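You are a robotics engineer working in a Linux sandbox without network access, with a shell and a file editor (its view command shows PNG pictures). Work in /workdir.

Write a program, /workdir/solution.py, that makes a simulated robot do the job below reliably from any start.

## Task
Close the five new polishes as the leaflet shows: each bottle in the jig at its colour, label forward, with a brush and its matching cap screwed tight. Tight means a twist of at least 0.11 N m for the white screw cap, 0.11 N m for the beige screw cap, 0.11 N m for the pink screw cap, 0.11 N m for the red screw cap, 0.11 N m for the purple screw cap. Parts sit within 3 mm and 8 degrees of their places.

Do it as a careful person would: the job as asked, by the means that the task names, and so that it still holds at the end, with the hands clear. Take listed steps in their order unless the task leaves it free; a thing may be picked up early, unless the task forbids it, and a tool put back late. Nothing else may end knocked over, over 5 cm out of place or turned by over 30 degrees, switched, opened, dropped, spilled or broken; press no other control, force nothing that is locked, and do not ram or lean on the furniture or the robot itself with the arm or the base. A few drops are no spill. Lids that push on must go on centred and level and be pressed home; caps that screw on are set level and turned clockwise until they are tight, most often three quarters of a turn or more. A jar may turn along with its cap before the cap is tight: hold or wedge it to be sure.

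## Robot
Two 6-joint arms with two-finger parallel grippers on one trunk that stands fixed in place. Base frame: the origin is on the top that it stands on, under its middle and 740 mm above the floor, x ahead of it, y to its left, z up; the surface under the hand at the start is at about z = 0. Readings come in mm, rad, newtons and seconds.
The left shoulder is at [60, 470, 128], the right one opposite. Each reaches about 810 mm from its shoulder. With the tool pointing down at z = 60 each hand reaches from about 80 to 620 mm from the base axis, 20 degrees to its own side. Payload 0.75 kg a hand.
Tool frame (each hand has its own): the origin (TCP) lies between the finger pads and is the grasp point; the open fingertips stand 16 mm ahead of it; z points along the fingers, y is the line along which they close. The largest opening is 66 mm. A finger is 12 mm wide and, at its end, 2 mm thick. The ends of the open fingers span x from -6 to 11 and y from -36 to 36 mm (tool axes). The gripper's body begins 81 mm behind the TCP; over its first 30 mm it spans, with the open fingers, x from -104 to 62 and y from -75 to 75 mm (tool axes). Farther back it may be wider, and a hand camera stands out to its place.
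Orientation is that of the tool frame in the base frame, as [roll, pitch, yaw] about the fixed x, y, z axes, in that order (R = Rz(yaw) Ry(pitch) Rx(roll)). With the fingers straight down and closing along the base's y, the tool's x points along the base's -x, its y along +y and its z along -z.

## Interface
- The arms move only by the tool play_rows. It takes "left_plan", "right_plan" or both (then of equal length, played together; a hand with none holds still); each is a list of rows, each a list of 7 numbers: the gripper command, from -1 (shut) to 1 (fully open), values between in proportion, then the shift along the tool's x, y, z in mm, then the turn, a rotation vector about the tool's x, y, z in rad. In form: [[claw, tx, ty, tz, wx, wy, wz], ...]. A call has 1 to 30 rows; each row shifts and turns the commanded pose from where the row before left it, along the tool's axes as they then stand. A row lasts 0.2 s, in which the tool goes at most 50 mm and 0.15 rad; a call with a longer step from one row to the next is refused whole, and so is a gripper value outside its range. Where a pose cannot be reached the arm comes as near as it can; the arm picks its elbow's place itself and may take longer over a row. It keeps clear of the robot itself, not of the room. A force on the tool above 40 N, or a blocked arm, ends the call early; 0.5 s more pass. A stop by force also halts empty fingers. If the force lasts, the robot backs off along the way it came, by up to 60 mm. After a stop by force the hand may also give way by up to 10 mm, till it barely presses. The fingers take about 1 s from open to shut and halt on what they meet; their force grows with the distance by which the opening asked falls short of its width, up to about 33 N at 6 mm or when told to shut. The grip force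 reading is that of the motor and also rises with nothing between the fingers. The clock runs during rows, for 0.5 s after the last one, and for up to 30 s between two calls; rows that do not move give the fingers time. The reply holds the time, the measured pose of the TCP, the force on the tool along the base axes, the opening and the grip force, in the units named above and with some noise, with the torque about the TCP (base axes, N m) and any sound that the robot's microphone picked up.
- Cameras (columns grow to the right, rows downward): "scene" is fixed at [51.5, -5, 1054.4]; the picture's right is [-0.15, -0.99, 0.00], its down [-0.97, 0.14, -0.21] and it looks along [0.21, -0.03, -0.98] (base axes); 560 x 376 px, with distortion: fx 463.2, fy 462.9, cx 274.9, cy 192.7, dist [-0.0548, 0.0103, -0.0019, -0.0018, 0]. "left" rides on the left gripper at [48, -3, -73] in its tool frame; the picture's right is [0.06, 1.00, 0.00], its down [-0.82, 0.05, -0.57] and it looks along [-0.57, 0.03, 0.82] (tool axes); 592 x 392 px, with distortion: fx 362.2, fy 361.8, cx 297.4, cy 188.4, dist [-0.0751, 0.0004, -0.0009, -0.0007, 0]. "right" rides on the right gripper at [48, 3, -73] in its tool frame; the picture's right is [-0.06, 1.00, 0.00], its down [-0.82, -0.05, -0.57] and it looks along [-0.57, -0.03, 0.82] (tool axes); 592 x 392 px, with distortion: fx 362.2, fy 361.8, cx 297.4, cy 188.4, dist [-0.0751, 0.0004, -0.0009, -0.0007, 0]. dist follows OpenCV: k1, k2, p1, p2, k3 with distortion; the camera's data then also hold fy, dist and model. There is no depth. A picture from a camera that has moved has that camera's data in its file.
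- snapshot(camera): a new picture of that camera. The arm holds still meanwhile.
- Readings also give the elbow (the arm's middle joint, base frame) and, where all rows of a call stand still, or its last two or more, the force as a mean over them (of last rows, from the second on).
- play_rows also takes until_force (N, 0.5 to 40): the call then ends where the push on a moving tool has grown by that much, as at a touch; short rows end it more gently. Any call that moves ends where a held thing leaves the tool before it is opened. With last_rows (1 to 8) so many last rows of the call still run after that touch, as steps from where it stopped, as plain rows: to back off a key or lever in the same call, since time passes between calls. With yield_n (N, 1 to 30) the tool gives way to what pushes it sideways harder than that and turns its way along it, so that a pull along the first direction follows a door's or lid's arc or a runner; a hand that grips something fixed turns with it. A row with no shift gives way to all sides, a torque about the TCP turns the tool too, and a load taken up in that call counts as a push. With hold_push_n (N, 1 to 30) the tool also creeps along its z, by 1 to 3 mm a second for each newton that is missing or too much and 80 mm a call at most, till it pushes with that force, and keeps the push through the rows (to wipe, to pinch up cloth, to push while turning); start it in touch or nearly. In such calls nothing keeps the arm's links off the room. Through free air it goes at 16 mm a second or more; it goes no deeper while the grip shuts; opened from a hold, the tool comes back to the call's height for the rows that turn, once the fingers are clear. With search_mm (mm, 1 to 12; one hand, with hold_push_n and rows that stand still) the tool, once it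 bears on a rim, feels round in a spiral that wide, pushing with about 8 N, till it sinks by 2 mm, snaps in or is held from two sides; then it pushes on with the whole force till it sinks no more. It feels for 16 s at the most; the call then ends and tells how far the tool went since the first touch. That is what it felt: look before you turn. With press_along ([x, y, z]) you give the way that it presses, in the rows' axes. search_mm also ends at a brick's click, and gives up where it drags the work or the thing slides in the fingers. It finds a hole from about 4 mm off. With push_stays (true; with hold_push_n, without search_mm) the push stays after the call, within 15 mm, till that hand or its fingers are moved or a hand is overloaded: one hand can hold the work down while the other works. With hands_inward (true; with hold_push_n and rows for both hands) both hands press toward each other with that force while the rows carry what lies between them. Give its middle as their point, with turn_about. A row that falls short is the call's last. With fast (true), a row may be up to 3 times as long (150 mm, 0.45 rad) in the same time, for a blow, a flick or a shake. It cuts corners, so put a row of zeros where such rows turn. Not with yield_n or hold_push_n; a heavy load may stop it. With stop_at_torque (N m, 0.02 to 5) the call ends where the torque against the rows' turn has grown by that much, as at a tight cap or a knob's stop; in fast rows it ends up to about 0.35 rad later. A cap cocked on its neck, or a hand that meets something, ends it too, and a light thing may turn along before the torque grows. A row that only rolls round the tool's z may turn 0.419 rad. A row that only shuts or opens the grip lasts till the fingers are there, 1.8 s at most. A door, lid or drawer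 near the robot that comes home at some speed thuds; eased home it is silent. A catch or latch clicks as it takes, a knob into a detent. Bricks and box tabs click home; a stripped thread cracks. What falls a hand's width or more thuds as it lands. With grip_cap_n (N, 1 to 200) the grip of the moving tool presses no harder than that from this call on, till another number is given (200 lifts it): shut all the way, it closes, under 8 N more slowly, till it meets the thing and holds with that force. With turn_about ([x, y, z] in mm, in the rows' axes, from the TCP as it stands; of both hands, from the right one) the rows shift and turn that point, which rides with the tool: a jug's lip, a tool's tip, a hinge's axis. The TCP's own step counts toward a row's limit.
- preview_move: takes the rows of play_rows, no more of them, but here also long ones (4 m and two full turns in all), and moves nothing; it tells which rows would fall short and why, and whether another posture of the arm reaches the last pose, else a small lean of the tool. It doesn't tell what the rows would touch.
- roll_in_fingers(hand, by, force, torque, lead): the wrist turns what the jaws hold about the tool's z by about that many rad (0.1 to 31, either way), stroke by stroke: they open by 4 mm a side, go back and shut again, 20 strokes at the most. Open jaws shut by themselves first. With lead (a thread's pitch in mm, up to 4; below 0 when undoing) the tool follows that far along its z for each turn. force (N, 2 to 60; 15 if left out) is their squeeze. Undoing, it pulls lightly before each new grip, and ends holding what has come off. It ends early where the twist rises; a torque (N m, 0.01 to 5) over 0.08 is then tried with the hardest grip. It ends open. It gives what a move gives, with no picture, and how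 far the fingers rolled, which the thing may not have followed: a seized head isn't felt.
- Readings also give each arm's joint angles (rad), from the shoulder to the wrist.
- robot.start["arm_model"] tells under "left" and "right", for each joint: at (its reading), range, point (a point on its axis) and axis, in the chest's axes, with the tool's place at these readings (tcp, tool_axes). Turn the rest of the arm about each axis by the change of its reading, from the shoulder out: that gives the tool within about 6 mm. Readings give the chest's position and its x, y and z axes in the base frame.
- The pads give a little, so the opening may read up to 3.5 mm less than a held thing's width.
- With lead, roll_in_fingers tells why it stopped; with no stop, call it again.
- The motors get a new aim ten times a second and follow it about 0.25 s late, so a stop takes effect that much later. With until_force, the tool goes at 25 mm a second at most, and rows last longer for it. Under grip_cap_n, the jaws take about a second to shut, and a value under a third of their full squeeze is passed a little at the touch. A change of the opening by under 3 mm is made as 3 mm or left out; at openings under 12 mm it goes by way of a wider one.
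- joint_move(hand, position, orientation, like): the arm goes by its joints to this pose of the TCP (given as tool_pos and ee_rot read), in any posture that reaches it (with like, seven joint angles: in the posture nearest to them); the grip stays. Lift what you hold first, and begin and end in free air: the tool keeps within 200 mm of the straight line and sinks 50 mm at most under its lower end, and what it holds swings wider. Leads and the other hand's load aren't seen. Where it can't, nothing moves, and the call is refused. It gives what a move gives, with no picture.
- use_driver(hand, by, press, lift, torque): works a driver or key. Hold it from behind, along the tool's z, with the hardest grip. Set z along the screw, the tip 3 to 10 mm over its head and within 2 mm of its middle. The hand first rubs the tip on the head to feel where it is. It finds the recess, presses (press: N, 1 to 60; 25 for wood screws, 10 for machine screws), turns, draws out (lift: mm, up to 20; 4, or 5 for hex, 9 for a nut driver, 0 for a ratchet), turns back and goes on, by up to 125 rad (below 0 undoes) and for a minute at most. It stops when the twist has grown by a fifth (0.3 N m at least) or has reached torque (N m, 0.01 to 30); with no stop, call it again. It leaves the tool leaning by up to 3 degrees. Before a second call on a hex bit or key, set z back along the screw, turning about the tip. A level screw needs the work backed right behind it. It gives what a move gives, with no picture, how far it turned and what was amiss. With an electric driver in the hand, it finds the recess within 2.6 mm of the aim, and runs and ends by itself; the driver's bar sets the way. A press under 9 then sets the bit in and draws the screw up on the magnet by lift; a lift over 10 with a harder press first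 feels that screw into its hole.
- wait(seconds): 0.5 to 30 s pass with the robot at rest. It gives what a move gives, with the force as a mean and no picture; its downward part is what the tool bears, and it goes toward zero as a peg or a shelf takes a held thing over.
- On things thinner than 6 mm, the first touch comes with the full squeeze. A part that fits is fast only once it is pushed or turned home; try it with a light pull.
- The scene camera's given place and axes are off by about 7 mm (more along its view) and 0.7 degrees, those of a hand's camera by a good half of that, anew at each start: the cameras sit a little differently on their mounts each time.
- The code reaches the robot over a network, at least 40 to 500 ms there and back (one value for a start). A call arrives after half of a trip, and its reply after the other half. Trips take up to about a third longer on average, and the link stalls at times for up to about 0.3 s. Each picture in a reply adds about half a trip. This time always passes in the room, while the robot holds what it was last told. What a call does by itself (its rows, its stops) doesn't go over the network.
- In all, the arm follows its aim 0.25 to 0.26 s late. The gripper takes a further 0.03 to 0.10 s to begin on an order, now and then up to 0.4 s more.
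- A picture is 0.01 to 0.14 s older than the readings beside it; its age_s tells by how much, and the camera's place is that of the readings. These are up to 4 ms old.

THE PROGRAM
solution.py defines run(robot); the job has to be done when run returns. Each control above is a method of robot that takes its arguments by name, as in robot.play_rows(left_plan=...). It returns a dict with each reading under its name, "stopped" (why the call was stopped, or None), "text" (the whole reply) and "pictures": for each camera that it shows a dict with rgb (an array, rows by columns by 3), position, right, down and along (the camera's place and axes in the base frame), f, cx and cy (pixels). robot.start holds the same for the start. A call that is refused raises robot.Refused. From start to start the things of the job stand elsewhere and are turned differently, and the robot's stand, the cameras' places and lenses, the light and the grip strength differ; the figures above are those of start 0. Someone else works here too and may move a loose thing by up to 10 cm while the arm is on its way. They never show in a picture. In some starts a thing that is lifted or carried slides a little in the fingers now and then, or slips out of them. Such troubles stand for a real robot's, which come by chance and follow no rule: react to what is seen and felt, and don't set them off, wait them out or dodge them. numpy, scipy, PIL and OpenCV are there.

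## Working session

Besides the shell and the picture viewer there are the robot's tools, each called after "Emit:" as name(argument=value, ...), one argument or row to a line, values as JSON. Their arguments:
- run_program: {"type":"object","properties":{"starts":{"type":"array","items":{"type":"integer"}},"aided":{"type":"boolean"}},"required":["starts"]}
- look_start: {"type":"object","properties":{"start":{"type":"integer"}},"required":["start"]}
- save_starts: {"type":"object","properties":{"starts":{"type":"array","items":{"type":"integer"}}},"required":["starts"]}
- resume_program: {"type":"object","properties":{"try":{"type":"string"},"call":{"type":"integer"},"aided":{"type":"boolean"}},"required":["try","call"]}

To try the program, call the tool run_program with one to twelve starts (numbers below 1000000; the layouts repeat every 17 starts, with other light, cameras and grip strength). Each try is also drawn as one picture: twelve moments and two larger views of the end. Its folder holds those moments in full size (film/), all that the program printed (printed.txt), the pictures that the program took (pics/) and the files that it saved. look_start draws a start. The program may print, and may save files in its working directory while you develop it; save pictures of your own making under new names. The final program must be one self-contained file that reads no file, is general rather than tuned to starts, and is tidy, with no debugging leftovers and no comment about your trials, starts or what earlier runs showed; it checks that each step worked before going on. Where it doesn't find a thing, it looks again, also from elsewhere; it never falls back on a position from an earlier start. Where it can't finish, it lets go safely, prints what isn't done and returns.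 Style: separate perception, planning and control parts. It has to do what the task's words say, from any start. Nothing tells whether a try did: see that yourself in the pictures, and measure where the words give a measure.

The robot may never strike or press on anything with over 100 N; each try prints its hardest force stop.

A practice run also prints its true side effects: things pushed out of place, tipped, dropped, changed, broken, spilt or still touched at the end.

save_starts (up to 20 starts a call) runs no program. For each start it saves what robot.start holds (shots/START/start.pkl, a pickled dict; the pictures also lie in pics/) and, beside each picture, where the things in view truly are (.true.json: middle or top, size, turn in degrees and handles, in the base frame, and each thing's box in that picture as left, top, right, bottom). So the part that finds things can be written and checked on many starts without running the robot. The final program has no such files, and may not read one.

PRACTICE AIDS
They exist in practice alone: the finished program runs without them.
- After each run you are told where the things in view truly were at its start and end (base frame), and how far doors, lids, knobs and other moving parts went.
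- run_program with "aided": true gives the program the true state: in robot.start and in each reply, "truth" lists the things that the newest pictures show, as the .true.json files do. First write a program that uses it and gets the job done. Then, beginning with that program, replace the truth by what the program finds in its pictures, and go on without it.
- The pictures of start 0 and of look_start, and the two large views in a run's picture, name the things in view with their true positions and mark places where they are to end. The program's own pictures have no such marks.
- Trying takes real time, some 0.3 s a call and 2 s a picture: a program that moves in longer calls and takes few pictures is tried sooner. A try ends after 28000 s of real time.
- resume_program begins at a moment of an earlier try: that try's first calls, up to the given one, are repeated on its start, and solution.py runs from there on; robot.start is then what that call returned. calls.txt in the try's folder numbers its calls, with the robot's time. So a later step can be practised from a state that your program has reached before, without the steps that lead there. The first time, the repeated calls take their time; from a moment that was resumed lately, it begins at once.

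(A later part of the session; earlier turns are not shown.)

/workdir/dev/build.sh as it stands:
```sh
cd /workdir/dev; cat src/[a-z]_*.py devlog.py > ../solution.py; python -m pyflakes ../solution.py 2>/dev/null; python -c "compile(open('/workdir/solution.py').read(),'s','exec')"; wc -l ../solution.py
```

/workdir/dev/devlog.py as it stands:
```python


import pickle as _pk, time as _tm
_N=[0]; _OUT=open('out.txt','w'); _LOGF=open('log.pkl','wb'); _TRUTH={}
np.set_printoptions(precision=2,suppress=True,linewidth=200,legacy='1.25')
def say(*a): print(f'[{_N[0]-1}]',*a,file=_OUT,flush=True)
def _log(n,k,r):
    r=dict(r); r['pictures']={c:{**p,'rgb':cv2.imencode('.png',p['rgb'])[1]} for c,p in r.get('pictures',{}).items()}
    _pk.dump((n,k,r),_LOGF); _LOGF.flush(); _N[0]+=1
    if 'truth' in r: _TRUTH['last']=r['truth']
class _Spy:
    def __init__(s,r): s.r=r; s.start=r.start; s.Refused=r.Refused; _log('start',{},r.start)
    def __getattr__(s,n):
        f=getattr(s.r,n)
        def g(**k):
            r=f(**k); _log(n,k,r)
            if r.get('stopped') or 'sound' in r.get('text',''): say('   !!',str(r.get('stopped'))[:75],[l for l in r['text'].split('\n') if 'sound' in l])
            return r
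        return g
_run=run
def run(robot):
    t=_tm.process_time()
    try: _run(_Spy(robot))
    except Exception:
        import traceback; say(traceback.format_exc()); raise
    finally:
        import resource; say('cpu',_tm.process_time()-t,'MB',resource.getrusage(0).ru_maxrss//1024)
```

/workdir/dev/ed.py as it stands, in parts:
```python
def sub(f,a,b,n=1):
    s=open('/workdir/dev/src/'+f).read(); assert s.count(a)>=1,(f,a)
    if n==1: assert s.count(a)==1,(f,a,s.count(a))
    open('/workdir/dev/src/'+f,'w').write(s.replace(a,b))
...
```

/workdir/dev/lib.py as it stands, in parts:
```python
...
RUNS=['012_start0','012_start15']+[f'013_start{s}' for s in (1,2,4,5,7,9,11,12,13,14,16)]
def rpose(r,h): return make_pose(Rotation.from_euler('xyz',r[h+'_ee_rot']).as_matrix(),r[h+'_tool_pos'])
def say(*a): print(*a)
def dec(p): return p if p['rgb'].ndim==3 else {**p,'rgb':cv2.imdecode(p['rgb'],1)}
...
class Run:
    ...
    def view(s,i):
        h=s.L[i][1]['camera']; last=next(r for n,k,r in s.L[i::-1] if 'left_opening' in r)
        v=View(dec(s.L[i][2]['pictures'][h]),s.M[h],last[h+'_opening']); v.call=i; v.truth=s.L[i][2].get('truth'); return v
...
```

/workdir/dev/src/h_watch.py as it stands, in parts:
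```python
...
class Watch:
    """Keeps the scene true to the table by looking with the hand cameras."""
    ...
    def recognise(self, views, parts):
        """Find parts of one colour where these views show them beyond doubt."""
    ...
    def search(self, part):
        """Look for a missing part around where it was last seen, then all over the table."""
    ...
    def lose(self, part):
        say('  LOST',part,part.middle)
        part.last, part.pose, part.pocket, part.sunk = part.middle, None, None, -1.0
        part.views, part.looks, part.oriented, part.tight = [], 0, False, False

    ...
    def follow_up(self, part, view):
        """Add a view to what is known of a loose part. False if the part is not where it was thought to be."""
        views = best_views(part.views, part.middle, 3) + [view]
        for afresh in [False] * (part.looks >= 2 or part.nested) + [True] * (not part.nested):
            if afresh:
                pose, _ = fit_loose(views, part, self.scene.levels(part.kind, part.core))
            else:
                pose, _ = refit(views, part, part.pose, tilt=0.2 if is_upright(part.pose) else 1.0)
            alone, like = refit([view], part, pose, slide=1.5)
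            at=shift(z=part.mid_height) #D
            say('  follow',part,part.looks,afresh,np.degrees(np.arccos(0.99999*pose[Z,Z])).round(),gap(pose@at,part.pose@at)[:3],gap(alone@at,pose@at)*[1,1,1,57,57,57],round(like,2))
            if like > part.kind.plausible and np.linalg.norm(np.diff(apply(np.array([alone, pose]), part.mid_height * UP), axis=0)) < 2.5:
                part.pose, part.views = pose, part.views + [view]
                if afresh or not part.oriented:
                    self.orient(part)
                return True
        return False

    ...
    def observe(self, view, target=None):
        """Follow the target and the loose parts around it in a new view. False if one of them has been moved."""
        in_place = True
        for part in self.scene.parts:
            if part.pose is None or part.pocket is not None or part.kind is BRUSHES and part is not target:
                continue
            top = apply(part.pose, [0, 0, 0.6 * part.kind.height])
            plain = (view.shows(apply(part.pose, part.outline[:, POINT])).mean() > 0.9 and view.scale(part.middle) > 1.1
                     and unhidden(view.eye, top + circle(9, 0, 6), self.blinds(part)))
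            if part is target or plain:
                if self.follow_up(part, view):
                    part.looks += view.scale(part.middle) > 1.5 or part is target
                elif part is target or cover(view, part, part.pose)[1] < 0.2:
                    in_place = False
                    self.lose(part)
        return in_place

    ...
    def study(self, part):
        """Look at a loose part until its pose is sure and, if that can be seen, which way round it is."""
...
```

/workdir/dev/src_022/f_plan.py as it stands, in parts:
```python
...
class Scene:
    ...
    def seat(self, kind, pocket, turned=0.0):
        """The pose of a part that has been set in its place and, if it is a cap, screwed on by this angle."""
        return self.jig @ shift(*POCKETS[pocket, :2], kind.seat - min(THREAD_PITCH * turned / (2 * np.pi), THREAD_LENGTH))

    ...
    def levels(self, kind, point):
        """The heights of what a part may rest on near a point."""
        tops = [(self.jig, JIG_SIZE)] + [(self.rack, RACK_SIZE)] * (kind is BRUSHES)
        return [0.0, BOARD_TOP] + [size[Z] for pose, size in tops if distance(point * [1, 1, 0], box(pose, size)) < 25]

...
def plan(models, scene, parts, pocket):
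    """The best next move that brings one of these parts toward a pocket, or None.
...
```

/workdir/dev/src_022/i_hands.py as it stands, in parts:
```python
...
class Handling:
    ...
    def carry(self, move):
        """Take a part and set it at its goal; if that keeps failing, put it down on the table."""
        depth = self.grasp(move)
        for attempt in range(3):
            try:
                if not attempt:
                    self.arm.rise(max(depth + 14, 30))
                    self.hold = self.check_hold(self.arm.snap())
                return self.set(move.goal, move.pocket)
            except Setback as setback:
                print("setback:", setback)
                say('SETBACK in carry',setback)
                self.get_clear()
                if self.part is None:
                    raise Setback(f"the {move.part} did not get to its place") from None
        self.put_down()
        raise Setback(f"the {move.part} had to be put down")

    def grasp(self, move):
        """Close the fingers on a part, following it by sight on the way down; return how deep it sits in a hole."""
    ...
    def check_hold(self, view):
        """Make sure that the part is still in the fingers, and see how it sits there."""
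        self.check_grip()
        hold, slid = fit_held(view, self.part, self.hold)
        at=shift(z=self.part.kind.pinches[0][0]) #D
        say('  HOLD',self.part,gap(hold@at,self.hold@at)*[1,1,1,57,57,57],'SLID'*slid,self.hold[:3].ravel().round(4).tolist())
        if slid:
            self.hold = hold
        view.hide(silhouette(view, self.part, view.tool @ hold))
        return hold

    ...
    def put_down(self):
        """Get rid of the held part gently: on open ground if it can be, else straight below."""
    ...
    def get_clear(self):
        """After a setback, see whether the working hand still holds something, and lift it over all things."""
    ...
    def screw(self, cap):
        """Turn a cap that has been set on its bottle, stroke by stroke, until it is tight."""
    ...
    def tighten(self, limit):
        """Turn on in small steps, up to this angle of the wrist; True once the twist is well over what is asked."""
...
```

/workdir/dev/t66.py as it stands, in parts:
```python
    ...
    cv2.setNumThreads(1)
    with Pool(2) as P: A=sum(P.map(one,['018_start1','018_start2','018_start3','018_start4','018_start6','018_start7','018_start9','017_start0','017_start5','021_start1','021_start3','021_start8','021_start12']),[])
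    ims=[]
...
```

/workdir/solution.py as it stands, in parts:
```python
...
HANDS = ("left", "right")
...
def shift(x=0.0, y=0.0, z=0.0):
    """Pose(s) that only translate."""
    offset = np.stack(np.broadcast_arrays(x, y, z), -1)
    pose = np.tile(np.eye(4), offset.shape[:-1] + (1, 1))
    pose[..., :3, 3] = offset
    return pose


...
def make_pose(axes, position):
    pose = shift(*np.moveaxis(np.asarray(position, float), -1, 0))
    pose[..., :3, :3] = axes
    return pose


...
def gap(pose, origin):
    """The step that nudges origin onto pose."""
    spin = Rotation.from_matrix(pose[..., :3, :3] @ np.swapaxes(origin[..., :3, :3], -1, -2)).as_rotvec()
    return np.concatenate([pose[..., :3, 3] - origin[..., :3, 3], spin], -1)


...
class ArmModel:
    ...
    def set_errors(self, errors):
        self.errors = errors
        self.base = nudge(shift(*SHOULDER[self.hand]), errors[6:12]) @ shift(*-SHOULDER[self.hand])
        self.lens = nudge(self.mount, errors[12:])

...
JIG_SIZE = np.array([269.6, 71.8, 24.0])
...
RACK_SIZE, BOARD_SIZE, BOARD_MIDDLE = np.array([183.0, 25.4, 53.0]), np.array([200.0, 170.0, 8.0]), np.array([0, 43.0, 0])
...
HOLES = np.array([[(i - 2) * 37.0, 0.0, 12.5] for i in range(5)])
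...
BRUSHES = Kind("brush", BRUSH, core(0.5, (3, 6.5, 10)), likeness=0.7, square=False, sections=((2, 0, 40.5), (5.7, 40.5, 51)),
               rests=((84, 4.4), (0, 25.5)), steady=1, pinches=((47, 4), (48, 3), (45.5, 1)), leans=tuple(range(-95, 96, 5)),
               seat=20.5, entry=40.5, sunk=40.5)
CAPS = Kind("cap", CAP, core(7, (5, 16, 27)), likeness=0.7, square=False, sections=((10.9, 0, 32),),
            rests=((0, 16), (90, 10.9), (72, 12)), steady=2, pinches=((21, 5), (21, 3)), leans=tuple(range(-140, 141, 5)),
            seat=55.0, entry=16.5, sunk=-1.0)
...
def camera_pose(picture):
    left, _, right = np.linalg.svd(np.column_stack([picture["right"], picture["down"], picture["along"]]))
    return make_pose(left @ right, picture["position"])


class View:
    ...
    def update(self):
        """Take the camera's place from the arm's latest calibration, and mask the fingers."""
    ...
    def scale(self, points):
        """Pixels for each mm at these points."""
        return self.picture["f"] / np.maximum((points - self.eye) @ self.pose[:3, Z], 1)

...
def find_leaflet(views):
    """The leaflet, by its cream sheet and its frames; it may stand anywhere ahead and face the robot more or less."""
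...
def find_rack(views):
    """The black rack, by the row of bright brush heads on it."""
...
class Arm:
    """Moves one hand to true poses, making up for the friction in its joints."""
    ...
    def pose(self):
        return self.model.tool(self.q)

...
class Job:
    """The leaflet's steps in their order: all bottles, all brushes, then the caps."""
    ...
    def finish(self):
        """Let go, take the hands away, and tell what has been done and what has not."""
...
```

```bash
cd /workdir/dev; python - <<'E'
from ed import *
sub('h_watch.py','''        for afresh in [False] * (part.looks >= 2 or part.nested) + [True] * (not part.nested):
''','''        for afresh in (False,) if part.nested else (False, True) if part.looks >= 2 else (True,):
''')
sub('h_watch.py','part.looks += view.scale(part.middle) > 1.5 or part is target','part.looks += int(part is target or view.scale(part.middle) > 1.5)')
sub('f_plan.py','''[(self.jig, JIG_SIZE)] + [(self.rack, RACK_SIZE)] * (kind is BRUSHES)''','''[(self.jig, JIG_SIZE)] + ([(self.rack, RACK_SIZE)] if kind is BRUSHES else [])''')
s=open('devlog.py').read()
s=s.replace("import traceback; say(traceback.format_exc()); raise","import traceback; say(traceback.format_exc()); print('CRASH',traceback.format_exc().strip().split('\\n')[-1])")
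open('devlog.py','w').write(s)
E
grep -n "'SLID'\*slid" src/*.py | head -2; sed -i "s/'SLID'\*slid/'SLID' if slid else ''/" src/i_hands.py
sh build.sh; cat exp5.py >> ../solution.py; cat ../runs/022_start18/out.txt | grep -v "jig\|CAL" | cut -c1-200 | sed -n '20,40p'; grep -c . ../runs/022_start18/out.txt
cat > t68.py <<'E'
# offline smoke test of Watch and Handling against a kinematic stand-in that returns the nearest logged picture
from lib import *
import lib
R=Run('018_start3'); st=dict(R.L[0][2]); st['pictures']={c:dec(p) for c,p in st['pictures'].items()}
class Fake:
    class Refused(Exception): pass
    def __init__(s):
        s.start=st; s.pose={h:rpose(st,h) for h in HANDS}; s.open={h:66. for h in HANDS}; s.n=0; s.held=None; s.tw=0
        s.pics=[(R.L[i][1]['camera'],R.L[i][2]['pictures'][R.L[i][1]['camera']]) for i in R.snaps]
    def play_rows(s,**k):
        r=dict(st); s.n+=1
        if s.n>900: raise KeyboardInterrupt
        for h in HANDS:
            for row in k.get(h+'_plan',[]):
                s.pose[h]=s.pose[h]@make_pose(Rotation.from_rotvec(row[4:]).as_matrix(),row[1:4]); s.open[h]=max((row[0]+1)*33,s.held or 0)
            r[h+'_tool_pos']=s.pose[h][:3,3]; r[h+'_ee_rot']=Rotation.from_matrix(s.pose[h][:3,:3]).as_euler('xyz'); r[h+'_opening']=s.open[h]
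        import json; json.dumps(k); r['stopped']=None; r['text']=''; return r
    def snapshot(s,camera):
        want=s.pose[camera]@R.M[camera].mount
        p=min((p for c,p in s.pics if c==camera),key=lambda p:np.linalg.norm(gap(camera_pose(p),want)*[1,1,1,150,150,150]))
        return {'pictures':{camera:dec(p)}}
lib.say=lambda *a:None; say=lib.say
F=Fake(); job=Job(F); sc=job.scene; W=job.watch; H=job.handling
for a in job.robot.arms: a.model.set_errors(R.M[a.hand].errors); a.model.table_tints=list(R.M[a.hand].table_tints)
sc.jig=R.jig; n=int([l for l in R.out.split('\n') if 'MAP' in l][0].split(']')[0][1:])
V=[R.view(i) for i in R.snaps if i<=n]; sc.leaflet,sc.rack=find_leaflet(V),find_rack(V)
for b,h in zip(sc.brushes,HOLES): b.pose,b.sunk=sc.rack@shift(*h),BRUSHES.sunk
for pair in zip(sc.bottles,sc.caps): W.recognise(V,pair)
sc.mapped=True; Watch.SURVEY=Watch.SURVEY[:1]; Watch.WIDER=()
def tryit(name,f):
    t=time.time()
    try: f(); print(name,'ok',round(time.time()-t),F.n)
    except Setback as s: print(name,'setback',s,round(time.time()-t),F.n); H.get_clear()
for part,pocket in ((sc.bottles[4],4),(sc.brushes[0],4),(sc.caps[4],4)):
    keep=dict(vars(part)); F.held=part.kind.width-0.8
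    tryit(f'study {part}',lambda:W.study(part))
    vars(part).update(keep); part.oriented=True; obs=W.observe; W.observe=lambda v,t=None:True
    tryit('carry',lambda:H.carry(job.plan([part],pocket)))
    vars(part).update(keep); part.oriented=True
    if part.kind is CAPS:
        def pd(): H.grasp(job.plan([part],pocket)); H.get_clear(); H.put_down()
        tryit('put_down',pd)
    W.observe=obs; part.pose=sc.seat(part.kind,pocket); part.last=None; W.lose(part); tryit('search',lambda:W.search(part)); print(part.pocket,part.pose is not None)
    part.pose,part.pocket,part.sunk,part.last=sc.seat(part.kind,pocket),pocket,part.kind.sunk,None
W.verify=lambda p,v:None
tryit('screw',lambda:H.screw(sc.caps[4])); Arm.twist=0.3; tryit('tighten',lambda:print(H.tighten(9))); tryit('feel',H.arm.feel); job.finish()
E
timeout 560 python t68.py 2>&1 | tail -32 | cut -c1-220
```

```text
src/i_hands.py:94:        say('  HOLD',self.part,gap(hold@at,self.hold@at)*[1,1,1,57,57,57],'SLID'*slid,self.hold[:3].ravel().round(4).tolist())
2129 ../solution.py
[76]   found purple cap [ 298.62 -232.24   19.19] 1.07
[79]   follow white bottle 0 True 0.0 [ 0.1   0.52 -0.55] [-0.15  0.35  0.32  0.03 -0.05 -1.58] 0.65
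[79]   evidence white bottle [ 0.    0.   -0.32  0.  ] False
[79]   follow red bottle 0 True 0.0 [ 0.52  0.79 -0.34] [-0.31  0.2   0.24  0.04 -0.05  1.14] 0.7
[79]   evidence red bottle [ 0.  0. -2. -2.] False
[79]   follow purple bottle 0 True 0.0 [0.21 0.43 0.06] [ 0.23  0.23  0.07  0.01 -0.04  0.13] 0.7
[79]   evidence purple bottle [-1.6   0.   -2.    1.96] True
[81]   follow beige bottle 0 True 0.0 [ 0.    0.17 -0.23] [ 0.01  0.1  -0.01  0.05 -0.05  0.51] 0.73
[81]   evidence beige bottle [-2.    0.    0.    2.23] True
[81]   follow purple bottle 1 True 0.0 [ 0.01 -0.15 -0.15] [-0.14 -0.15 -0.77 -0.01  0.02 -1.54] 0.95
[81]   evidence purple bottle [-1.6   0.   -2.    2.05] True
[81] MOVE purple bottle 4 left -20.0 20.0 20.0 True 2.6 [275.99 206.04  34.12]
[84]   follow beige bottle 1 True 0.0 [ 0.35  0.38 -0.48] [-0.12  0.35  0.19 -0.02 -0.03 -1.1 ] 0.68
[84]   evidence beige bottle [-2.   0.  -1.6  3. ] True
[85] RESULT white bottle
[85] RESULT beige bottle
[85] RESULT pink bottle
[85] RESULT red bottle
[85] RESULT purple bottle
[85] Traceback (most recent call last):
  File "solution.py", line 2125, in run
99
study purple bottle ok 3 3
carry ok 1 37
search ok 2 42
None True
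study brush ok 1 48
setback: the brush does not go in
setback: the brush does not go in
setback: the brush is not where it was put
carry setback the brush did not get to its place 3 121
search ok 4 135
None True
study purple cap ok 1 136
setback: the purple cap is not where it was put
carry setback the purple cap did not get to its place 1 162
put_down ok 2 218
search ok 3 234
None True
screw setback the purple cap does not get tight 0 270
True
tighten ok 0 275
feel ok 0 276
white polish: not done, its bottle is not in the jig
beige polish: not done, its bottle is not in the jig
pink polish: not done, its bottle is not in the jig
red polish: not done, its bottle is not in the jig
purple polish: not done, its cap is not screwed tight
```

```bash
cd /workdir; ls; ls dev/src; wc -l dev/src/*.py; cat dev/build.sh; cat dev/exp5.py; ls runs | tail -20
```

```text
dev
pics
runs
shots
solution.py
start0
a_geometry.py
b_shapes.py
c_vision.py
d_things.py
e_space.py
f_plan.py
g_arm.py
h_watch.py
i_hands.py
j_job.py
   149 dev/src/a_geometry.py
   147 dev/src/b_shapes.py
   196 dev/src/c_vision.py
   374 dev/src/d_things.py
   118 dev/src/e_space.py
   239 dev/src/f_plan.py
   184 dev/src/g_arm.py
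   366 dev/src/h_watch.py
   249 dev/src/i_hands.py
    80 dev/src/j_job.py
  2102 total
cd /workdir/dev; cat src/[a-z]_*.py devlog.py > ../solution.py; python -m pyflakes ../solution.py 2>/dev/null; python -c "compile(open('/workdir/solution.py').read(),'s','exec')"; wc -l ../solution.py


import os as _os
_START=int(_os.getcwd().split('start')[-1])
if _START>=100000:
    _rng=np.random.default_rng(_START); _DROPS={}
    _set0=Handling.set; _line0=Handling.line_up
    def _drop(H,why):
        arm=H.arm; say('DROP',why,H.part,arm.pose[:3,3]); _DROPS[H.part]=1
        arm.jaws(0); raise Setback('test drop')
    def _set(H,goal,pocket):
        if H.part not in _DROPS and len(_DROPS)<5 and _rng.random()<0.3:
            arm=H.arm; kind=H.part.kind; goals,worth=H.rate_goals(goal); g=goals[np.argmax(worth)]
            body=np.vstack([hand_spheres(arm.opening),held_spheres(kind,H.hold)])
            path=route(arm.model,arm.pose,shift(z=max(STANDOFF,kind.entry+14))@g@inverse(H.hold),body,H.scene.obstacles())
            if path is not None:
                n=int(_rng.integers(1,len(path)+1))
                if n>2: arm.follow(path[:n-2],rest=0)
                arm.width=kind.width+6; arm.follow(path[max(n-2,0):n],rest=4); _drop(H,f'{n}/{len(path)}')
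        return _set0(H,goal,pocket)
    def _line(H,goal,pocket,entry):
        r=_line0(H,goal,pocket,entry)
        if H.part not in _DROPS and len(_DROPS)<5 and _rng.random()<0.08:
            H.arm.jaws(H.part.kind.width+6); _drop(H,'over')
        return r
    Handling.set=_set; Handling.line_up=_line
019_start0
019_start4
020_start0
021_start1
021_start10
021_start12
021_start13
021_start3
021_start8
022_start100005
022_start100006
022_start100007
022_start100008
022_start100009
022_start18
022_start19
022_start21
022_start22
022_start26
022_start27
```

```bash
cd /workdir/dev/src; cat a_geometry.py b_shapes.py c_vision.py
```

```text
"""Close five nail polishes: bottles into the jig, brushes into the bottles, caps on and tight.

Lengths are in mm, angles in rad unless a name or a docstring says degrees. A pose is a 4 x 4 matrix.
"""
import contextlib
import functools
import itertools
from dataclasses import dataclass, field

import cv2
import numpy as np
from scipy.optimize import least_squares, lsq_linear
from scipy.spatial.transform import Rotation

# ======================================================================================================================
# Geometry and kinematics
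# ======================================================================================================================

X, Y, Z = range(3)
UP = np.array([0.0, 0.0, 1.0])
HANDS = ("left", "right")
SHOULDER = {"left": np.array([60.0, 470.0, 128.0]), "right": np.array([60.0, -470.0, 128.0])}
UPPER_ARM, FOREARM, WRIST_TO_TCP = np.array([59.55, 0.0, 300.0]), 300.0, 199.8
JOINT_RANGE = np.array([[-2.6, 2.6], [-1.6, 1.2], [0.3, 3.0], [-2.2, 2.2], [0.3, 2.17], [-3.0, 3.0]])


def shift(x=0.0, y=0.0, z=0.0):
    """Pose(s) that only translate."""
    offset = np.stack(np.broadcast_arrays(x, y, z), -1)
    pose = np.tile(np.eye(4), offset.shape[:-1] + (1, 1))
    pose[..., :3, 3] = offset
    return pose


def turn(axis, angle):
    """Pose(s) that only rotate about one axis."""
    pose = np.tile(np.eye(4), np.shape(angle) + (1, 1))
    i, j = (axis + 1) % 3, (axis + 2) % 3
    pose[..., i, i] = pose[..., j, j] = np.cos(angle)
    pose[..., j, i] = np.sin(angle)
    pose[..., i, j] = -np.sin(angle)
    return pose


def make_pose(axes, position):
    pose = shift(*np.moveaxis(np.asarray(position, float), -1, 0))
    pose[..., :3, :3] = axes
    return pose


def inverse(pose):
    return np.linalg.inv(pose)


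def apply(pose, points):
    """Points (m, 3) carried by pose(s) (..., 4, 4)."""
    return np.atleast_2d(points) @ np.swapaxes(pose[..., :3, :3], -1, -2) + pose[..., None, :3, 3]


def nudge(pose, step):
    """Pose(s) moved by step[:3] and turned about their own origin by the rotation vector step[3:]."""
    return make_pose(Rotation.from_rotvec(step[..., 3:]).as_matrix() @ pose[..., :3, :3], pose[..., :3, 3] + step[..., :3])


def gap(pose, origin):
    """The step that nudges origin onto pose."""
    spin = Rotation.from_matrix(pose[..., :3, :3] @ np.swapaxes(origin[..., :3, :3], -1, -2)).as_rotvec()
    return np.concatenate([pose[..., :3, 3] - origin[..., :3, 3], spin], -1)


def unit(vector):
    return vector / (np.linalg.norm(vector, axis=-1, keepdims=True) + 1e-9)


def bearing(vector):
    return np.arctan2(vector[..., Y], vector[..., X])


def grid(*axes):
    """All combinations of the given values, one flat array for each argument."""
    return [a.ravel() for a in np.meshgrid(*axes, indexing="ij")]


def attitude(heading, lean):
    """A tool that points down, its camera facing the heading, its fingers leaning that way by lean."""
    return turn(Z, heading) @ turn(Y, np.pi - np.asarray(lean))


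def forward(hand, q):
    """Poses of the elbow and of the tool at joint angles (..., 6)."""
    elbow = shift(*SHOULDER[hand]) @ turn(Z, q[..., 0]) @ turn(Y, q[..., 1]) @ shift(*UPPER_ARM) @ turn(Y, q[..., 2])
    wrist = elbow @ shift(z=FOREARM) @ turn(Z, q[..., 3]) @ turn(Y, q[..., 4]) @ turn(Z, q[..., 5])
    return elbow, wrist @ shift(z=WRIST_TO_TCP)


def backward(hand, tool):
    """Joint angles for tool pose(s), elbow up; not a number where the pose is too far."""
    wrist = tool[..., :3, 3] - WRIST_TO_TCP * tool[..., :3, Z] - SHOULDER[hand]
    upper, crank = np.linalg.norm(UPPER_ARM), np.arctan2(UPPER_ARM[X], UPPER_ARM[Z])
    cosine = ((wrist ** 2).sum(-1) - upper ** 2 - FOREARM ** 2) / (2 * upper * FOREARM)
    bend = np.arccos(np.where(np.abs(cosine) < 1, cosine, np.nan))
    q0, q2 = bearing(wrist), bend + crank
    q1 = (np.arctan2(np.hypot(wrist[..., X], wrist[..., Y]), wrist[..., Z]) - crank
          - np.arctan2(FOREARM * np.sin(bend), upper + FOREARM * np.cos(bend)))
    rest = turn(Y, -q1 - q2) @ turn(Z, -q0) @ tool
    return np.stack([q0, q1, q2, bearing(rest[..., Z]), np.arccos(np.clip(rest[..., Z, Z], -1, 1)),
                     np.arctan2(rest[..., Z, Y], -rest[..., Z, X])], -1)


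def joint_room(q):
    """How far the angles stay inside their ranges; negative when they do not."""
    return np.nan_to_num(np.minimum(q - JOINT_RANGE[:, 0], JOINT_RANGE[:, 1] - q).min(-1), nan=-1.0)


def slack(q):
    """How far each joint trails its aim; the shoulder's friction grows with the load of the outstretched arm."""
    reach = np.linalg.norm(UPPER_ARM) * np.sin(q[1] + np.arctan2(UPPER_ARM[X], UPPER_ARM[Z])) + FOREARM * np.sin(q[1] + q[2])
    return np.array([0.0015, 0.001 + 2.5e-5 * abs(reach), 0.005, 0.0015, 0.0015, 0.002])


class ArmModel:
    """Where an arm and its camera truly are at given motor readings, by errors that calibration finds."""

    # Expected sizes of the joints' offsets, the base's shift and turn, and the camera's shift and turn on its mount.
    SPREAD = np.array([0.012, 0.005, 0.005, 0.04, 0.035, 0.035, 6, 2.5, 1.2, 0.003, 0.003, 0.001,
                       3.5, 3, 3, 0.006, 0.006, 0.006])

    def __init__(self, hand, mount):
        self.hand, self.mount = hand, mount
        self.table_tints = []    # the colour that this arm's camera gives to the table, picture by picture
        self.mishaps = []        # tool poses at which this arm has failed
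        self.set_errors(np.zeros(len(self.SPREAD)))

    def set_errors(self, errors):
        self.errors = errors
        self.base = nudge(shift(*SHOULDER[self.hand]), errors[6:12]) @ shift(*-SHOULDER[self.hand])
        self.lens = nudge(self.mount, errors[12:])

    def links(self, q):
        return [self.base @ pose for pose in forward(self.hand, q + self.errors[:6])]

    def tool(self, q):
        return self.links(q)[1]

    def camera(self, q):
        return self.tool(q) @ self.lens

    def joints(self, tool):
        return backward(self.hand, inverse(self.base) @ tool) - self.errors[:6]


# ======================================================================================================================
# Shapes: what the things look like
# ======================================================================================================================

# A finger's sections from its tip back: z, least and greatest x, inner and outer face's distance from the gap.
FINGER = np.array([[16.5, -2, 8.5, 0, 2], [0, -9, 12, 2, 9], [-20, -17, 16, 4.5, 19], [-35, -24, 20, 6, 26],
                   [-50, -30, 29, 7, 30], [-60, -26, 25, 7, 30], [-70, -22, 21, 7, 30]])

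# An outline is an array of edge samples. A row holds the point, the edge's direction, the normals of the two faces
# that meet there, and 1 where the surface is smooth, so that the edge shows only as a silhouette.
POINT, TANGENT, FACE_A, FACE_B, SMOOTH = slice(0, 3), slice(3, 6), slice(6, 9), slice(9, 12), 12


def edge(a, b, face_a, face_b, smooth=False, step=2.5):
    count = max(1, round(np.linalg.norm(b - a) / step))
    points = a + (np.arange(count)[:, None] + 0.5) / count * (b - a)
    return np.c_[points, np.tile(np.r_[unit(b - a), face_a, face_b, smooth], (count, 1))]


def circle(radius, z, count=24):
    angle = np.arange(count) * 2 * np.pi / count
    return np.c_[radius * np.cos(angle), radius * np.sin(angle), np.full(count, float(z))]


def rectangle(half_x, half_y, z, rounding=0.0):
    """Corner points, anticlockwise."""
    angle = np.linspace(0, np.pi / 2, 4) if rounding else np.zeros(1)
    return np.array([[sx * (half_x - rounding) + rounding * np.cos(a + k * np.pi / 2),
                      sy * (half_y - rounding) + rounding * np.sin(a + k * np.pi / 2), z]
                     for k, (sx, sy) in enumerate([(1, 1), (-1, 1), (-1, -1), (1, -1)]) for a in angle])


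def marking(corners, normal=UP, step=2.5):
    """A closed line on a flat face."""
    return np.vstack([edge(a, b, normal, normal, step=step) for a, b in zip(corners, np.roll(corners, -1, 0))])


def solid(rings, sharp, smooth_sides=True, step=2.5):
    """The edges of a body through these rings, from the bottom up; sharp lists the rings that show as creases."""
    rings = np.array(rings)
    sides = unit(np.cross(np.roll(rings, -1, 1)[:-1] - rings[:-1], rings[1:] - rings[:-1]))
    faces = np.concatenate([np.broadcast_to(-UP, sides[:1].shape), sides, np.broadcast_to(UP, sides[:1].shape)])
    edges = []
    for i, k in np.ndindex(rings.shape[:2]):
        edges.append(edge(rings[i, k - 1], rings[i, k], faces[i, k - 1], faces[i + 1, k - 1], i not in sharp, step))
        if i:
            edges.append(edge(rings[i - 1, k], rings[i, k], faces[i, k - 1], faces[i, k], smooth_sides, step))
    return np.vstack(edges)


def facing(outline, eyes):
    """Which samples show to eye(s) given in the outline's frame."""
    a, b = (eyes @ outline[:, face].T > (outline[:, POINT] * outline[:, face]).sum(1) for face in (FACE_A, FACE_B))
    return np.where(outline[:, SMOOTH] > 0, a != b, a | b)


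# The jig's frame lies on the table under its middle, x along the pockets, the colour dots on the side of -y.
JIG_SIZE = np.array([269.6, 71.8, 24.0])
POCKET_PITCH, POCKET_HALF = 54.0, 16.0
POCKETS = np.array([[(i - 2) * POCKET_PITCH, 6.0, 10.0] for i in range(5)])
DOTS = POCKETS * [1, 0, 0] + [0, -23.0, 24.35]
JIG = np.vstack([marking(rectangle(*JIG_SIZE[:2] / 2, JIG_SIZE[Z], 4), step=4)]
                + [marking(rectangle(POCKET_HALF, POCKET_HALF, JIG_SIZE[Z]) + pocket * [1, 1, 0]) for pocket in POCKETS]
                + [marking(circle(6.8, 0, 18) + dot) for dot in DOTS])

# The rack's frame lies on the table under its middle, x along its holes; the board that bears it extends toward +y.
RACK_SIZE, BOARD_SIZE, BOARD_MIDDLE = np.array([183.0, 25.4, 53.0]), np.array([200.0, 170.0, 8.0]), np.array([0, 43.0, 0])
BOARD_TOP = BOARD_SIZE[Z]
HOLES = np.array([[(i - 2) * 37.0, 0.0, 12.5] for i in range(5)])
RACK = np.vstack([solid([rectangle(*RACK_SIZE[:2] / 2, z) for z in (BOARD_TOP, RACK_SIZE[Z])], [0, 1], False, step=4),
                  marking(rectangle(*BOARD_SIZE[:2] / 2, BOARD_TOP, 10) + BOARD_MIDDLE, step=10)])

# The leaflet's frame lies at the middle of its foot, x along it; the sheet leans back toward +y.
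SHEET, SHEET_SIZE = turn(X, np.radians(60)) @ shift(y=153), np.array([420.0, 306.0])
LEAFLET = np.vstack([marking(apply(SHEET @ shift(y=y), rectangle(half_x, half_y, 0)), SHEET[:3, Z], step=8)
                     for half_x, half_y, y in ((210, 152, 0), (201, 64, -78), (67, 127, -15))])

# A part's frame lies at its lower end as it is to stand, z up. A bottle's label faces -y.
BOTTLE = np.vstack([
    solid([rectangle(12.2, 12.2, 5, 4), rectangle(12.2, 12.2, 33, 4), rectangle(6, 6, 36.5, 5)], [0, 1], step=2),
    solid([rectangle(14, 14, 0, 4.5), rectangle(14, 14, 35, 4.5), rectangle(7, 7, 38, 6)], [0], step=2),
    solid([circle(6.2, 37.4), circle(6.2, 50.5)], [0, 1], step=2), marking(circle(4.3, 50.5))])
LABEL = shift(0, -14, 23.5) @ turn(X, np.pi / 2)
LABEL_PRINT = ((1, 10.4, 8.5, 0), (-0.8, 7.5, 1.8, 0), (-0.2, 8, 1.1, 5.7), (-0.2, 4, 1.1, -5.5))  # shade, half sizes, y
BRUSH_HEAD = solid([circle(5.7, 40.5), circle(5.7, 49.8), circle(4.8, 51)], [0, 2], step=1.2)
BRUSH = np.vstack([BRUSH_HEAD, solid([circle(r, z, 12) for r, z in ((1, 0), (1.7, 3), (1.7, 12.5), (1.7, 34.5), (3.7, 39.5))],
                                     [0, 2], step=2)])
CAP = solid([circle(r, z, 32) for r, z in ((10.9, 0), (10.9, 30.5), (9.7, 32))], [0, 2], step=2)


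COLOURS = ("white", "beige", "pink", "red", "purple")    # in the order of the jig's pockets
WHITE, TINTED = 0, (1, 2, 3, 4)
BLACK, PALE = 5, 6                                       # of a brush's bristles, and of the rest of it


@dataclass(frozen=True, eq=False)
class Kind:
    """What the parts of one kind have in common."""
    name: str
    outline: np.ndarray
    core: np.ndarray        # points behind which the part shows its colour
    likeness: float         # from this likeness on it is surely seen
    square: bool
    sections: tuple         # its body from the bottom up: half width, lower and upper height
    rests: tuple            # the ways it can rest: its axis's angle from the vertical (degrees), its middle's height
    steady: int             # in how many of these, counted from the first, it can be put down without toppling
    pinches: tuple          # where to take it, best first: the height on it, and how far the fingertips go beyond
    leans: tuple            # the angles (degrees) between the fingers and its axis that may be used
    seat: float             # the height of its lower end over the table when it is set in its place
    entry: float            # how far above that it can first meet what takes it
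    sunk: float             # up to which height it is hidden there

    @property
    def plausible(self):
        """The likeness that does where there is other reason to expect the part."""
        return self.likeness - 0.15

    @property
    def height(self):
        return self.sections[-1][2]

    @property
    def width(self):
        return 2 * max(section[0] for section in self.sections)

    @property
    def middle(self):
        return shift(z=self.height / 2)


def core(radius, zs):
    return np.vstack([circle(radius, z, 4) for z in zs])


BOTTLES = Kind("bottle", BOTTLE, core(9, (8, 19, 30)), likeness=0.6, square=True, sections=((14, 0, 37), (6.3, 37, 51)),
               rests=((0, 25.5), (90, 14)), steady=1, pinches=((27, 7), (29, 5)), leans=tuple(range(-50, 51, 10)),
               seat=10.0, entry=14.0, sunk=14.0)
BRUSHES = Kind("brush", BRUSH, core(0.5, (3, 6.5, 10)), likeness=0.7, square=False, sections=((2, 0, 40.5), (5.7, 40.5, 51)),
               rests=((84, 4.4), (0, 25.5)), steady=1, pinches=((47, 4), (48, 3), (45.5, 1)), leans=tuple(range(-95, 96, 5)),
               seat=20.5, entry=40.5, sunk=40.5)
CAPS = Kind("cap", CAP, core(7, (5, 16, 27)), likeness=0.7, square=False, sections=((10.9, 0, 32),),
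            rests=((0, 16), (90, 10.9), (72, 12)), steady=2, pinches=((21, 5), (21, 3)), leans=tuple(range(-140, 141, 5)),
            seat=55.0, entry=16.5, sunk=-1.0)
STEM = core(0.3, range(16, 50, 4))
THREAD_PITCH, THREAD_LENGTH = 3.0, 6.0


# ======================================================================================================================
# Perception: pictures and edges
# ======================================================================================================================

# For each of COLOURS: the range of its hue in degrees, that of its strength, and its least brightness.
PALETTE = (((-95, -35), (0.022, 0.11), -0.9), ((-65, -15), (0.11, 0.5), -1.4), ((12, 29), (0.15, 0.62), -1.6),
           ((-10, 12), (0.2, 3.0), -3.0), ((29, 65), (0.12, 1.2), -3.0))


def camera_pose(picture):
    left, _, right = np.linalg.svd(np.column_stack([picture["right"], picture["down"], picture["along"]]))
    return make_pose(left @ right, picture["position"])


class View:
    """A picture of a hand camera, and the ways to measure in it."""

    DIRECTIONS, LAB_UNIT = 8, 0.01

    def __init__(self, picture, model, opening):
        self.picture, self.model, self.opening = picture, model, opening
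        self.q = backward(model.hand, camera_pose(picture) @ inverse(model.mount))
        self.lab = np.round(cv2.cvtColor(self.rgb, cv2.COLOR_RGB2Lab) / self.LAB_UNIT).astype(np.int16)
        self.update()
        self.colours = self.name_colours(self.tint())

    @property
    def rgb(self):
        return cv2.GaussianBlur(self.picture["rgb"].astype(np.float32) / 255, (0, 0), 0.6)

    def update(self):
        """Take the camera's place from the arm's latest calibration, and mask the fingers."""
        self.tool, self.pose = self.model.tool(self.q), self.model.camera(self.q)
        covered = np.zeros(self.lab.shape[:2], np.uint8)
        for side in (-1, 1):
            sections = self.project(apply(self.tool, finger_points(self.opening, side)[:-2].reshape(-1, 3)))
            for pair in zip(sections.reshape(-1, 4, 2), sections.reshape(-1, 4, 2)[1:]):
                cv2.fillConvexPoly(covered, cv2.convexHull(np.vstack(pair).astype(np.int32)), 1)
        dark = (self.lab[..., 0] < 0.5 * np.percentile(self.lab[..., 0], 85)).astype(np.uint8)
        self.free = 1 - cv2.dilate(dark & cv2.dilate(covered, np.ones((17, 17))) | cv2.erode(covered, np.ones((21, 21))),
                                   np.ones((5, 5)))

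    def tint(self):
        """Each pixel's red and blue against its green, and its brightness: logarithms, zero for the bare table."""
        rgb = self.rgb
        red, green, blue = np.moveaxis(np.log(cv2.GaussianBlur(rgb, (0, 0), 1.2) + 0.02), -1, 0)
        tint = np.stack([red - green, blue - green, green], -1)
        bright = (self.free > 0) & (rgb.max(2) < 0.97) & (green > np.percentile(green, 85) - 0.35)
        if bright.sum() > 1000:
            self.model.table_tints.append(np.median(tint[bright], 0))
        return tint - np.median(self.model.table_tints or [np.zeros(3)], 0).astype(np.float32)

    def name_colours(self, tint):
        """For each pixel, a bit for each colour that is set where that shows; only small dark spots count as BLACK."""
        strength = np.hypot(tint[..., 0], tint[..., 1])
        hue = np.degrees(np.arctan2(tint[..., 1], tint[..., 0]))
        masks = [(hue > hues[0]) & (hue <= hues[1]) & (strength > strengths[0]) & (strength <= strengths[1])
                 & (tint[..., 2] > darkest) for hues, strengths, darkest in PALETTE]
        darker = cv2.morphologyEx(tint[..., 2], cv2.MORPH_BLACKHAT, np.ones((15, 15)))
        masks += [(darker > 0.55) & (strength < 0.25), (darker < 0.2) & (strength < 0.16) & (tint[..., 2] > -1.0)]
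        return sum(mask.astype(np.uint8) << index for index, mask in enumerate(masks)) * self.free

    def mask(self, *colours):
        return self.colours & sum(1 << colour for colour in colours) > 0

    @property
    def eye(self):
        return self.pose[:3, 3]

    def hide(self, hull):
        """Leave a region of the picture out of further measurements."""
        cv2.polylines(cv2.fillConvexPoly(self.free, hull, 0), [hull], True, 0, 7)

    def project(self, points):
        picture = self.picture
        local = (points - self.eye) @ self.pose[:3, :3]
        depth = np.maximum(local[..., Z], 1)
        x, y = (np.clip(local[..., i] / depth, -1.5, 1.5) for i in (X, Y))
        k1, k2, p1, p2, k3 = picture["dist"]
        r = np.minimum(x * x + y * y, 2)
        radial = 1 + r * (k1 + r * (k2 + r * k3))
        return np.stack([picture["f"] * (x * radial + 2 * p1 * x * y + p2 * (r + 2 * x * x)) + picture["cx"],
                         picture["fy"] * (y * radial + p1 * (r + 2 * y * y) + 2 * p2 * x * y) + picture["cy"]], -1)

    def on_level(self, pixels, z):
        """Where the rays of these pixels meet the height z."""
        picture = self.picture
        matrix = np.array([[picture["f"], 0, picture["cx"]], [0, picture["fy"], picture["cy"]], [0, 0, 1]])
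        flat = cv2.undistortPoints(np.reshape(pixels, (-1, 1, 2)).astype(float), matrix, np.array(picture["dist"], float))
        rays = np.c_[flat[:, 0], np.ones(len(flat))] @ self.pose[:3, :3].T
        return self.eye + rays * ((z - self.pose[Z, 3]) / np.minimum(rays[:, Z], -0.05))[:, None]

    def scale(self, points):
        """Pixels for each mm at these points."""
        return self.picture["f"] / np.maximum((points - self.eye) @ self.pose[:3, Z], 1)

    @staticmethod
    def sample(image, pixels, mode=cv2.INTER_LINEAR):
        rows = pixels.reshape(len(pixels), -1, 2).astype(np.float32)
        return cv2.remap(image, rows, None, mode).reshape(pixels.shape[:-1] + image.shape[2:])

    def shows(self, points):
        """Which points lie in the picture, clear of the fingers."""
        return self.sample(self.free, self.project(points), cv2.INTER_NEAREST) > 0

    def has_colour(self, points, colour):
        return self.sample(self.colours, self.project(points), cv2.INTER_NEAREST) >> colour & 1

    def nearest_edges(self, points, tangents, spread):
        """For edge samples: their pixels and normals, the way to the edges near them, their weight, and which show."""
        pixels = self.project(points)
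        along = unit(self.project(points + 0.1 * tangents) - pixels)
        across = along[:, ::-1] * [-1, 1]
        reach = np.ceil(2.5 * spread + 2)
        steps = np.arange(-reach, reach + 0.01, 0.5)
        lines = (pixels[:, None] + steps[:, None] * across[:, None]).astype(np.float32)
        strips = [lines + (side * along[:, None]).astype(np.float32) for side in (-1.5, 0, 1.5)]
        profile = sum(self.sample(self.lab, strip).astype(np.float32) for strip in strips)
        clear = sum(self.sample(self.free, strip, cv2.INTER_NEAREST) for strip in strips) == 3
        slope = np.sqrt((profile[:, 2:] - profile[:, :-2]) ** 2 @ np.float32([1, 1.7, 1.7])) * self.LAB_UNIT / 3
        before, peak, after = slope[:, :-2], slope[:, 1:-1], slope[:, 2:]
        offsets = steps[2:-2] + 0.25 * (before - after) / np.minimum(before - 2 * peak + after, -1e-6)
        shown = clear[:, len(steps) // 2]
        is_edge = (peak > before) & (peak >= after) & clear[:, :-4] & clear[:, 4:] & shown[:, None]
        weights = is_edge * (peak ** 2 / (peak ** 2 + 2.5 ** 2)) ** 2 * np.exp(-0.5 * np.minimum((offsets / spread) ** 2, 50))
        total = weights.sum(1)
        return pixels, across, (weights * offsets).sum(1) / (total + 1e-9), total / (total + 0.15), shown

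    @functools.lru_cache(maxsize=8)
    def edge_map(self, tolerance):
        """For each edge direction and pixel, how surely (in per cent) such an edge lies near, less the clutter."""
        gx, gy = (cv2.Sobel(self.lab, cv2.CV_32F, *order, scale=self.LAB_UNIT / 8) for order in ((1, 0), (0, 1)))
        tensor = ((gx + 1j * gy) ** 2).sum(2)
        strength = np.abs(tensor) / (np.abs(tensor) + 2.5 ** 2) * cv2.erode(self.free, np.ones((3, 3)))
        angle, maps = np.angle(-tensor), []
        for k in range(self.DIRECTIONS):
            agree = np.maximum(np.cos(angle - 2 * np.pi * k / self.DIRECTIONS), 0) ** 2
            wide = cv2.dilate(cv2.blur(strength * agree, (2, 2)), np.ones((tolerance | 1,) * 2))
            maps.append(cv2.GaussianBlur(wide, (0, 0), tolerance / 3))
        clutter = 0.7 * cv2.GaussianBlur(np.mean(maps, 0), (0, 0), 2 + tolerance)
        return np.array([np.round(100 * (one - clutter)).astype(np.int8) for one in maps])


def edge_scores(views, outline, poses, tolerance, unseen=0.15):
    """How well each pose puts the outline on edges of the pictures: quick and coarse, for searching."""
    total, count = np.zeros(len(poses)), np.zeros(len(poses))
    for view in views:
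        index, sample = np.nonzero(facing(outline, apply(inverse(poses), view.eye)[:, 0]))
        points = apply(poses, outline[:, POINT])[index, sample]
        pixels = view.project(points)
        along = view.project(apply(poses, outline[:, POINT] + outline[:, TANGENT])[index, sample]) - pixels
        direction = np.round(bearing(along) / np.pi * View.DIRECTIONS).astype(int) % View.DIRECTIONS
        u, v = np.round(pixels).astype(int).T
        inside = (u >= 0) & (v >= 0) & (u < view.free.shape[1]) & (v < view.free.shape[0])
        u, v = u * inside, v * inside
        shown = inside & (view.free[v, u] > 0)
        total += np.bincount(index, shown * view.edge_map(tolerance)[direction, v, u] / 100, len(poses))
        count += np.bincount(index, shown, len(poses))
    return total / (count + unseen * len(outline))


def trust(spread, axes=np.eye(3)):
    """Information matrix of a guess, from its spreads along and (in degrees) about the given axes."""
    both = np.kron(np.eye(2), axes)
    return both @ np.diag(1 / np.r_[spread[:3], np.radians(spread[3:])] ** 2) @ both.T


@dataclass
class Fit:
    pose: np.ndarray
    information: np.ndarray     # what the pictures alone tell about the pose
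    quality: float              # the share of the visible outline that lies on edges
    shown: float                # the share of the outline that is in view


def fit_outline(views, outline, guess, prior, spreads=(5, 3, 2, 1.3, 1)):
    """Move a guessed pose until the outline lies on the pictures' edges, looking ever more narrowly (in pixels)."""
    pose = guess
    for spread in np.repeat(spreads, 3):
        information, pull, weights, facing_count = np.zeros((6, 6)), np.zeros(6), [np.zeros(0)], 1e-9
        for view in views:
            samples = outline[facing(outline, apply(inverse(pose), view.eye)[0])]
            if len(samples):
                points = apply(pose, samples[:, POINT])
                pixels, across, way, weight, shown = view.nearest_edges(points, samples[:, TANGENT] @ pose[:3, :3].T, spread)
                slide = np.stack([((view.project(points + 0.05 * e) - pixels) * across).sum(1) / 0.05 for e in np.eye(3)], 1)
                effect = np.c_[slide, np.cross(points - pose[:3, 3], slide)] / (2 * spread)
                information += (effect.T * weight) @ effect
                pull += (effect.T * weight) @ way / (2 * spread)
                weights.append(weight[shown])
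                facing_count += len(samples)
        pose = nudge(pose, np.linalg.solve(information + prior, pull - prior @ gap(pose, guess)))
    weights = np.concatenate(weights)
    return Fit(pose, information, weights.sum() / (len(weights) + 1e-9), len(weights) / facing_count)
```

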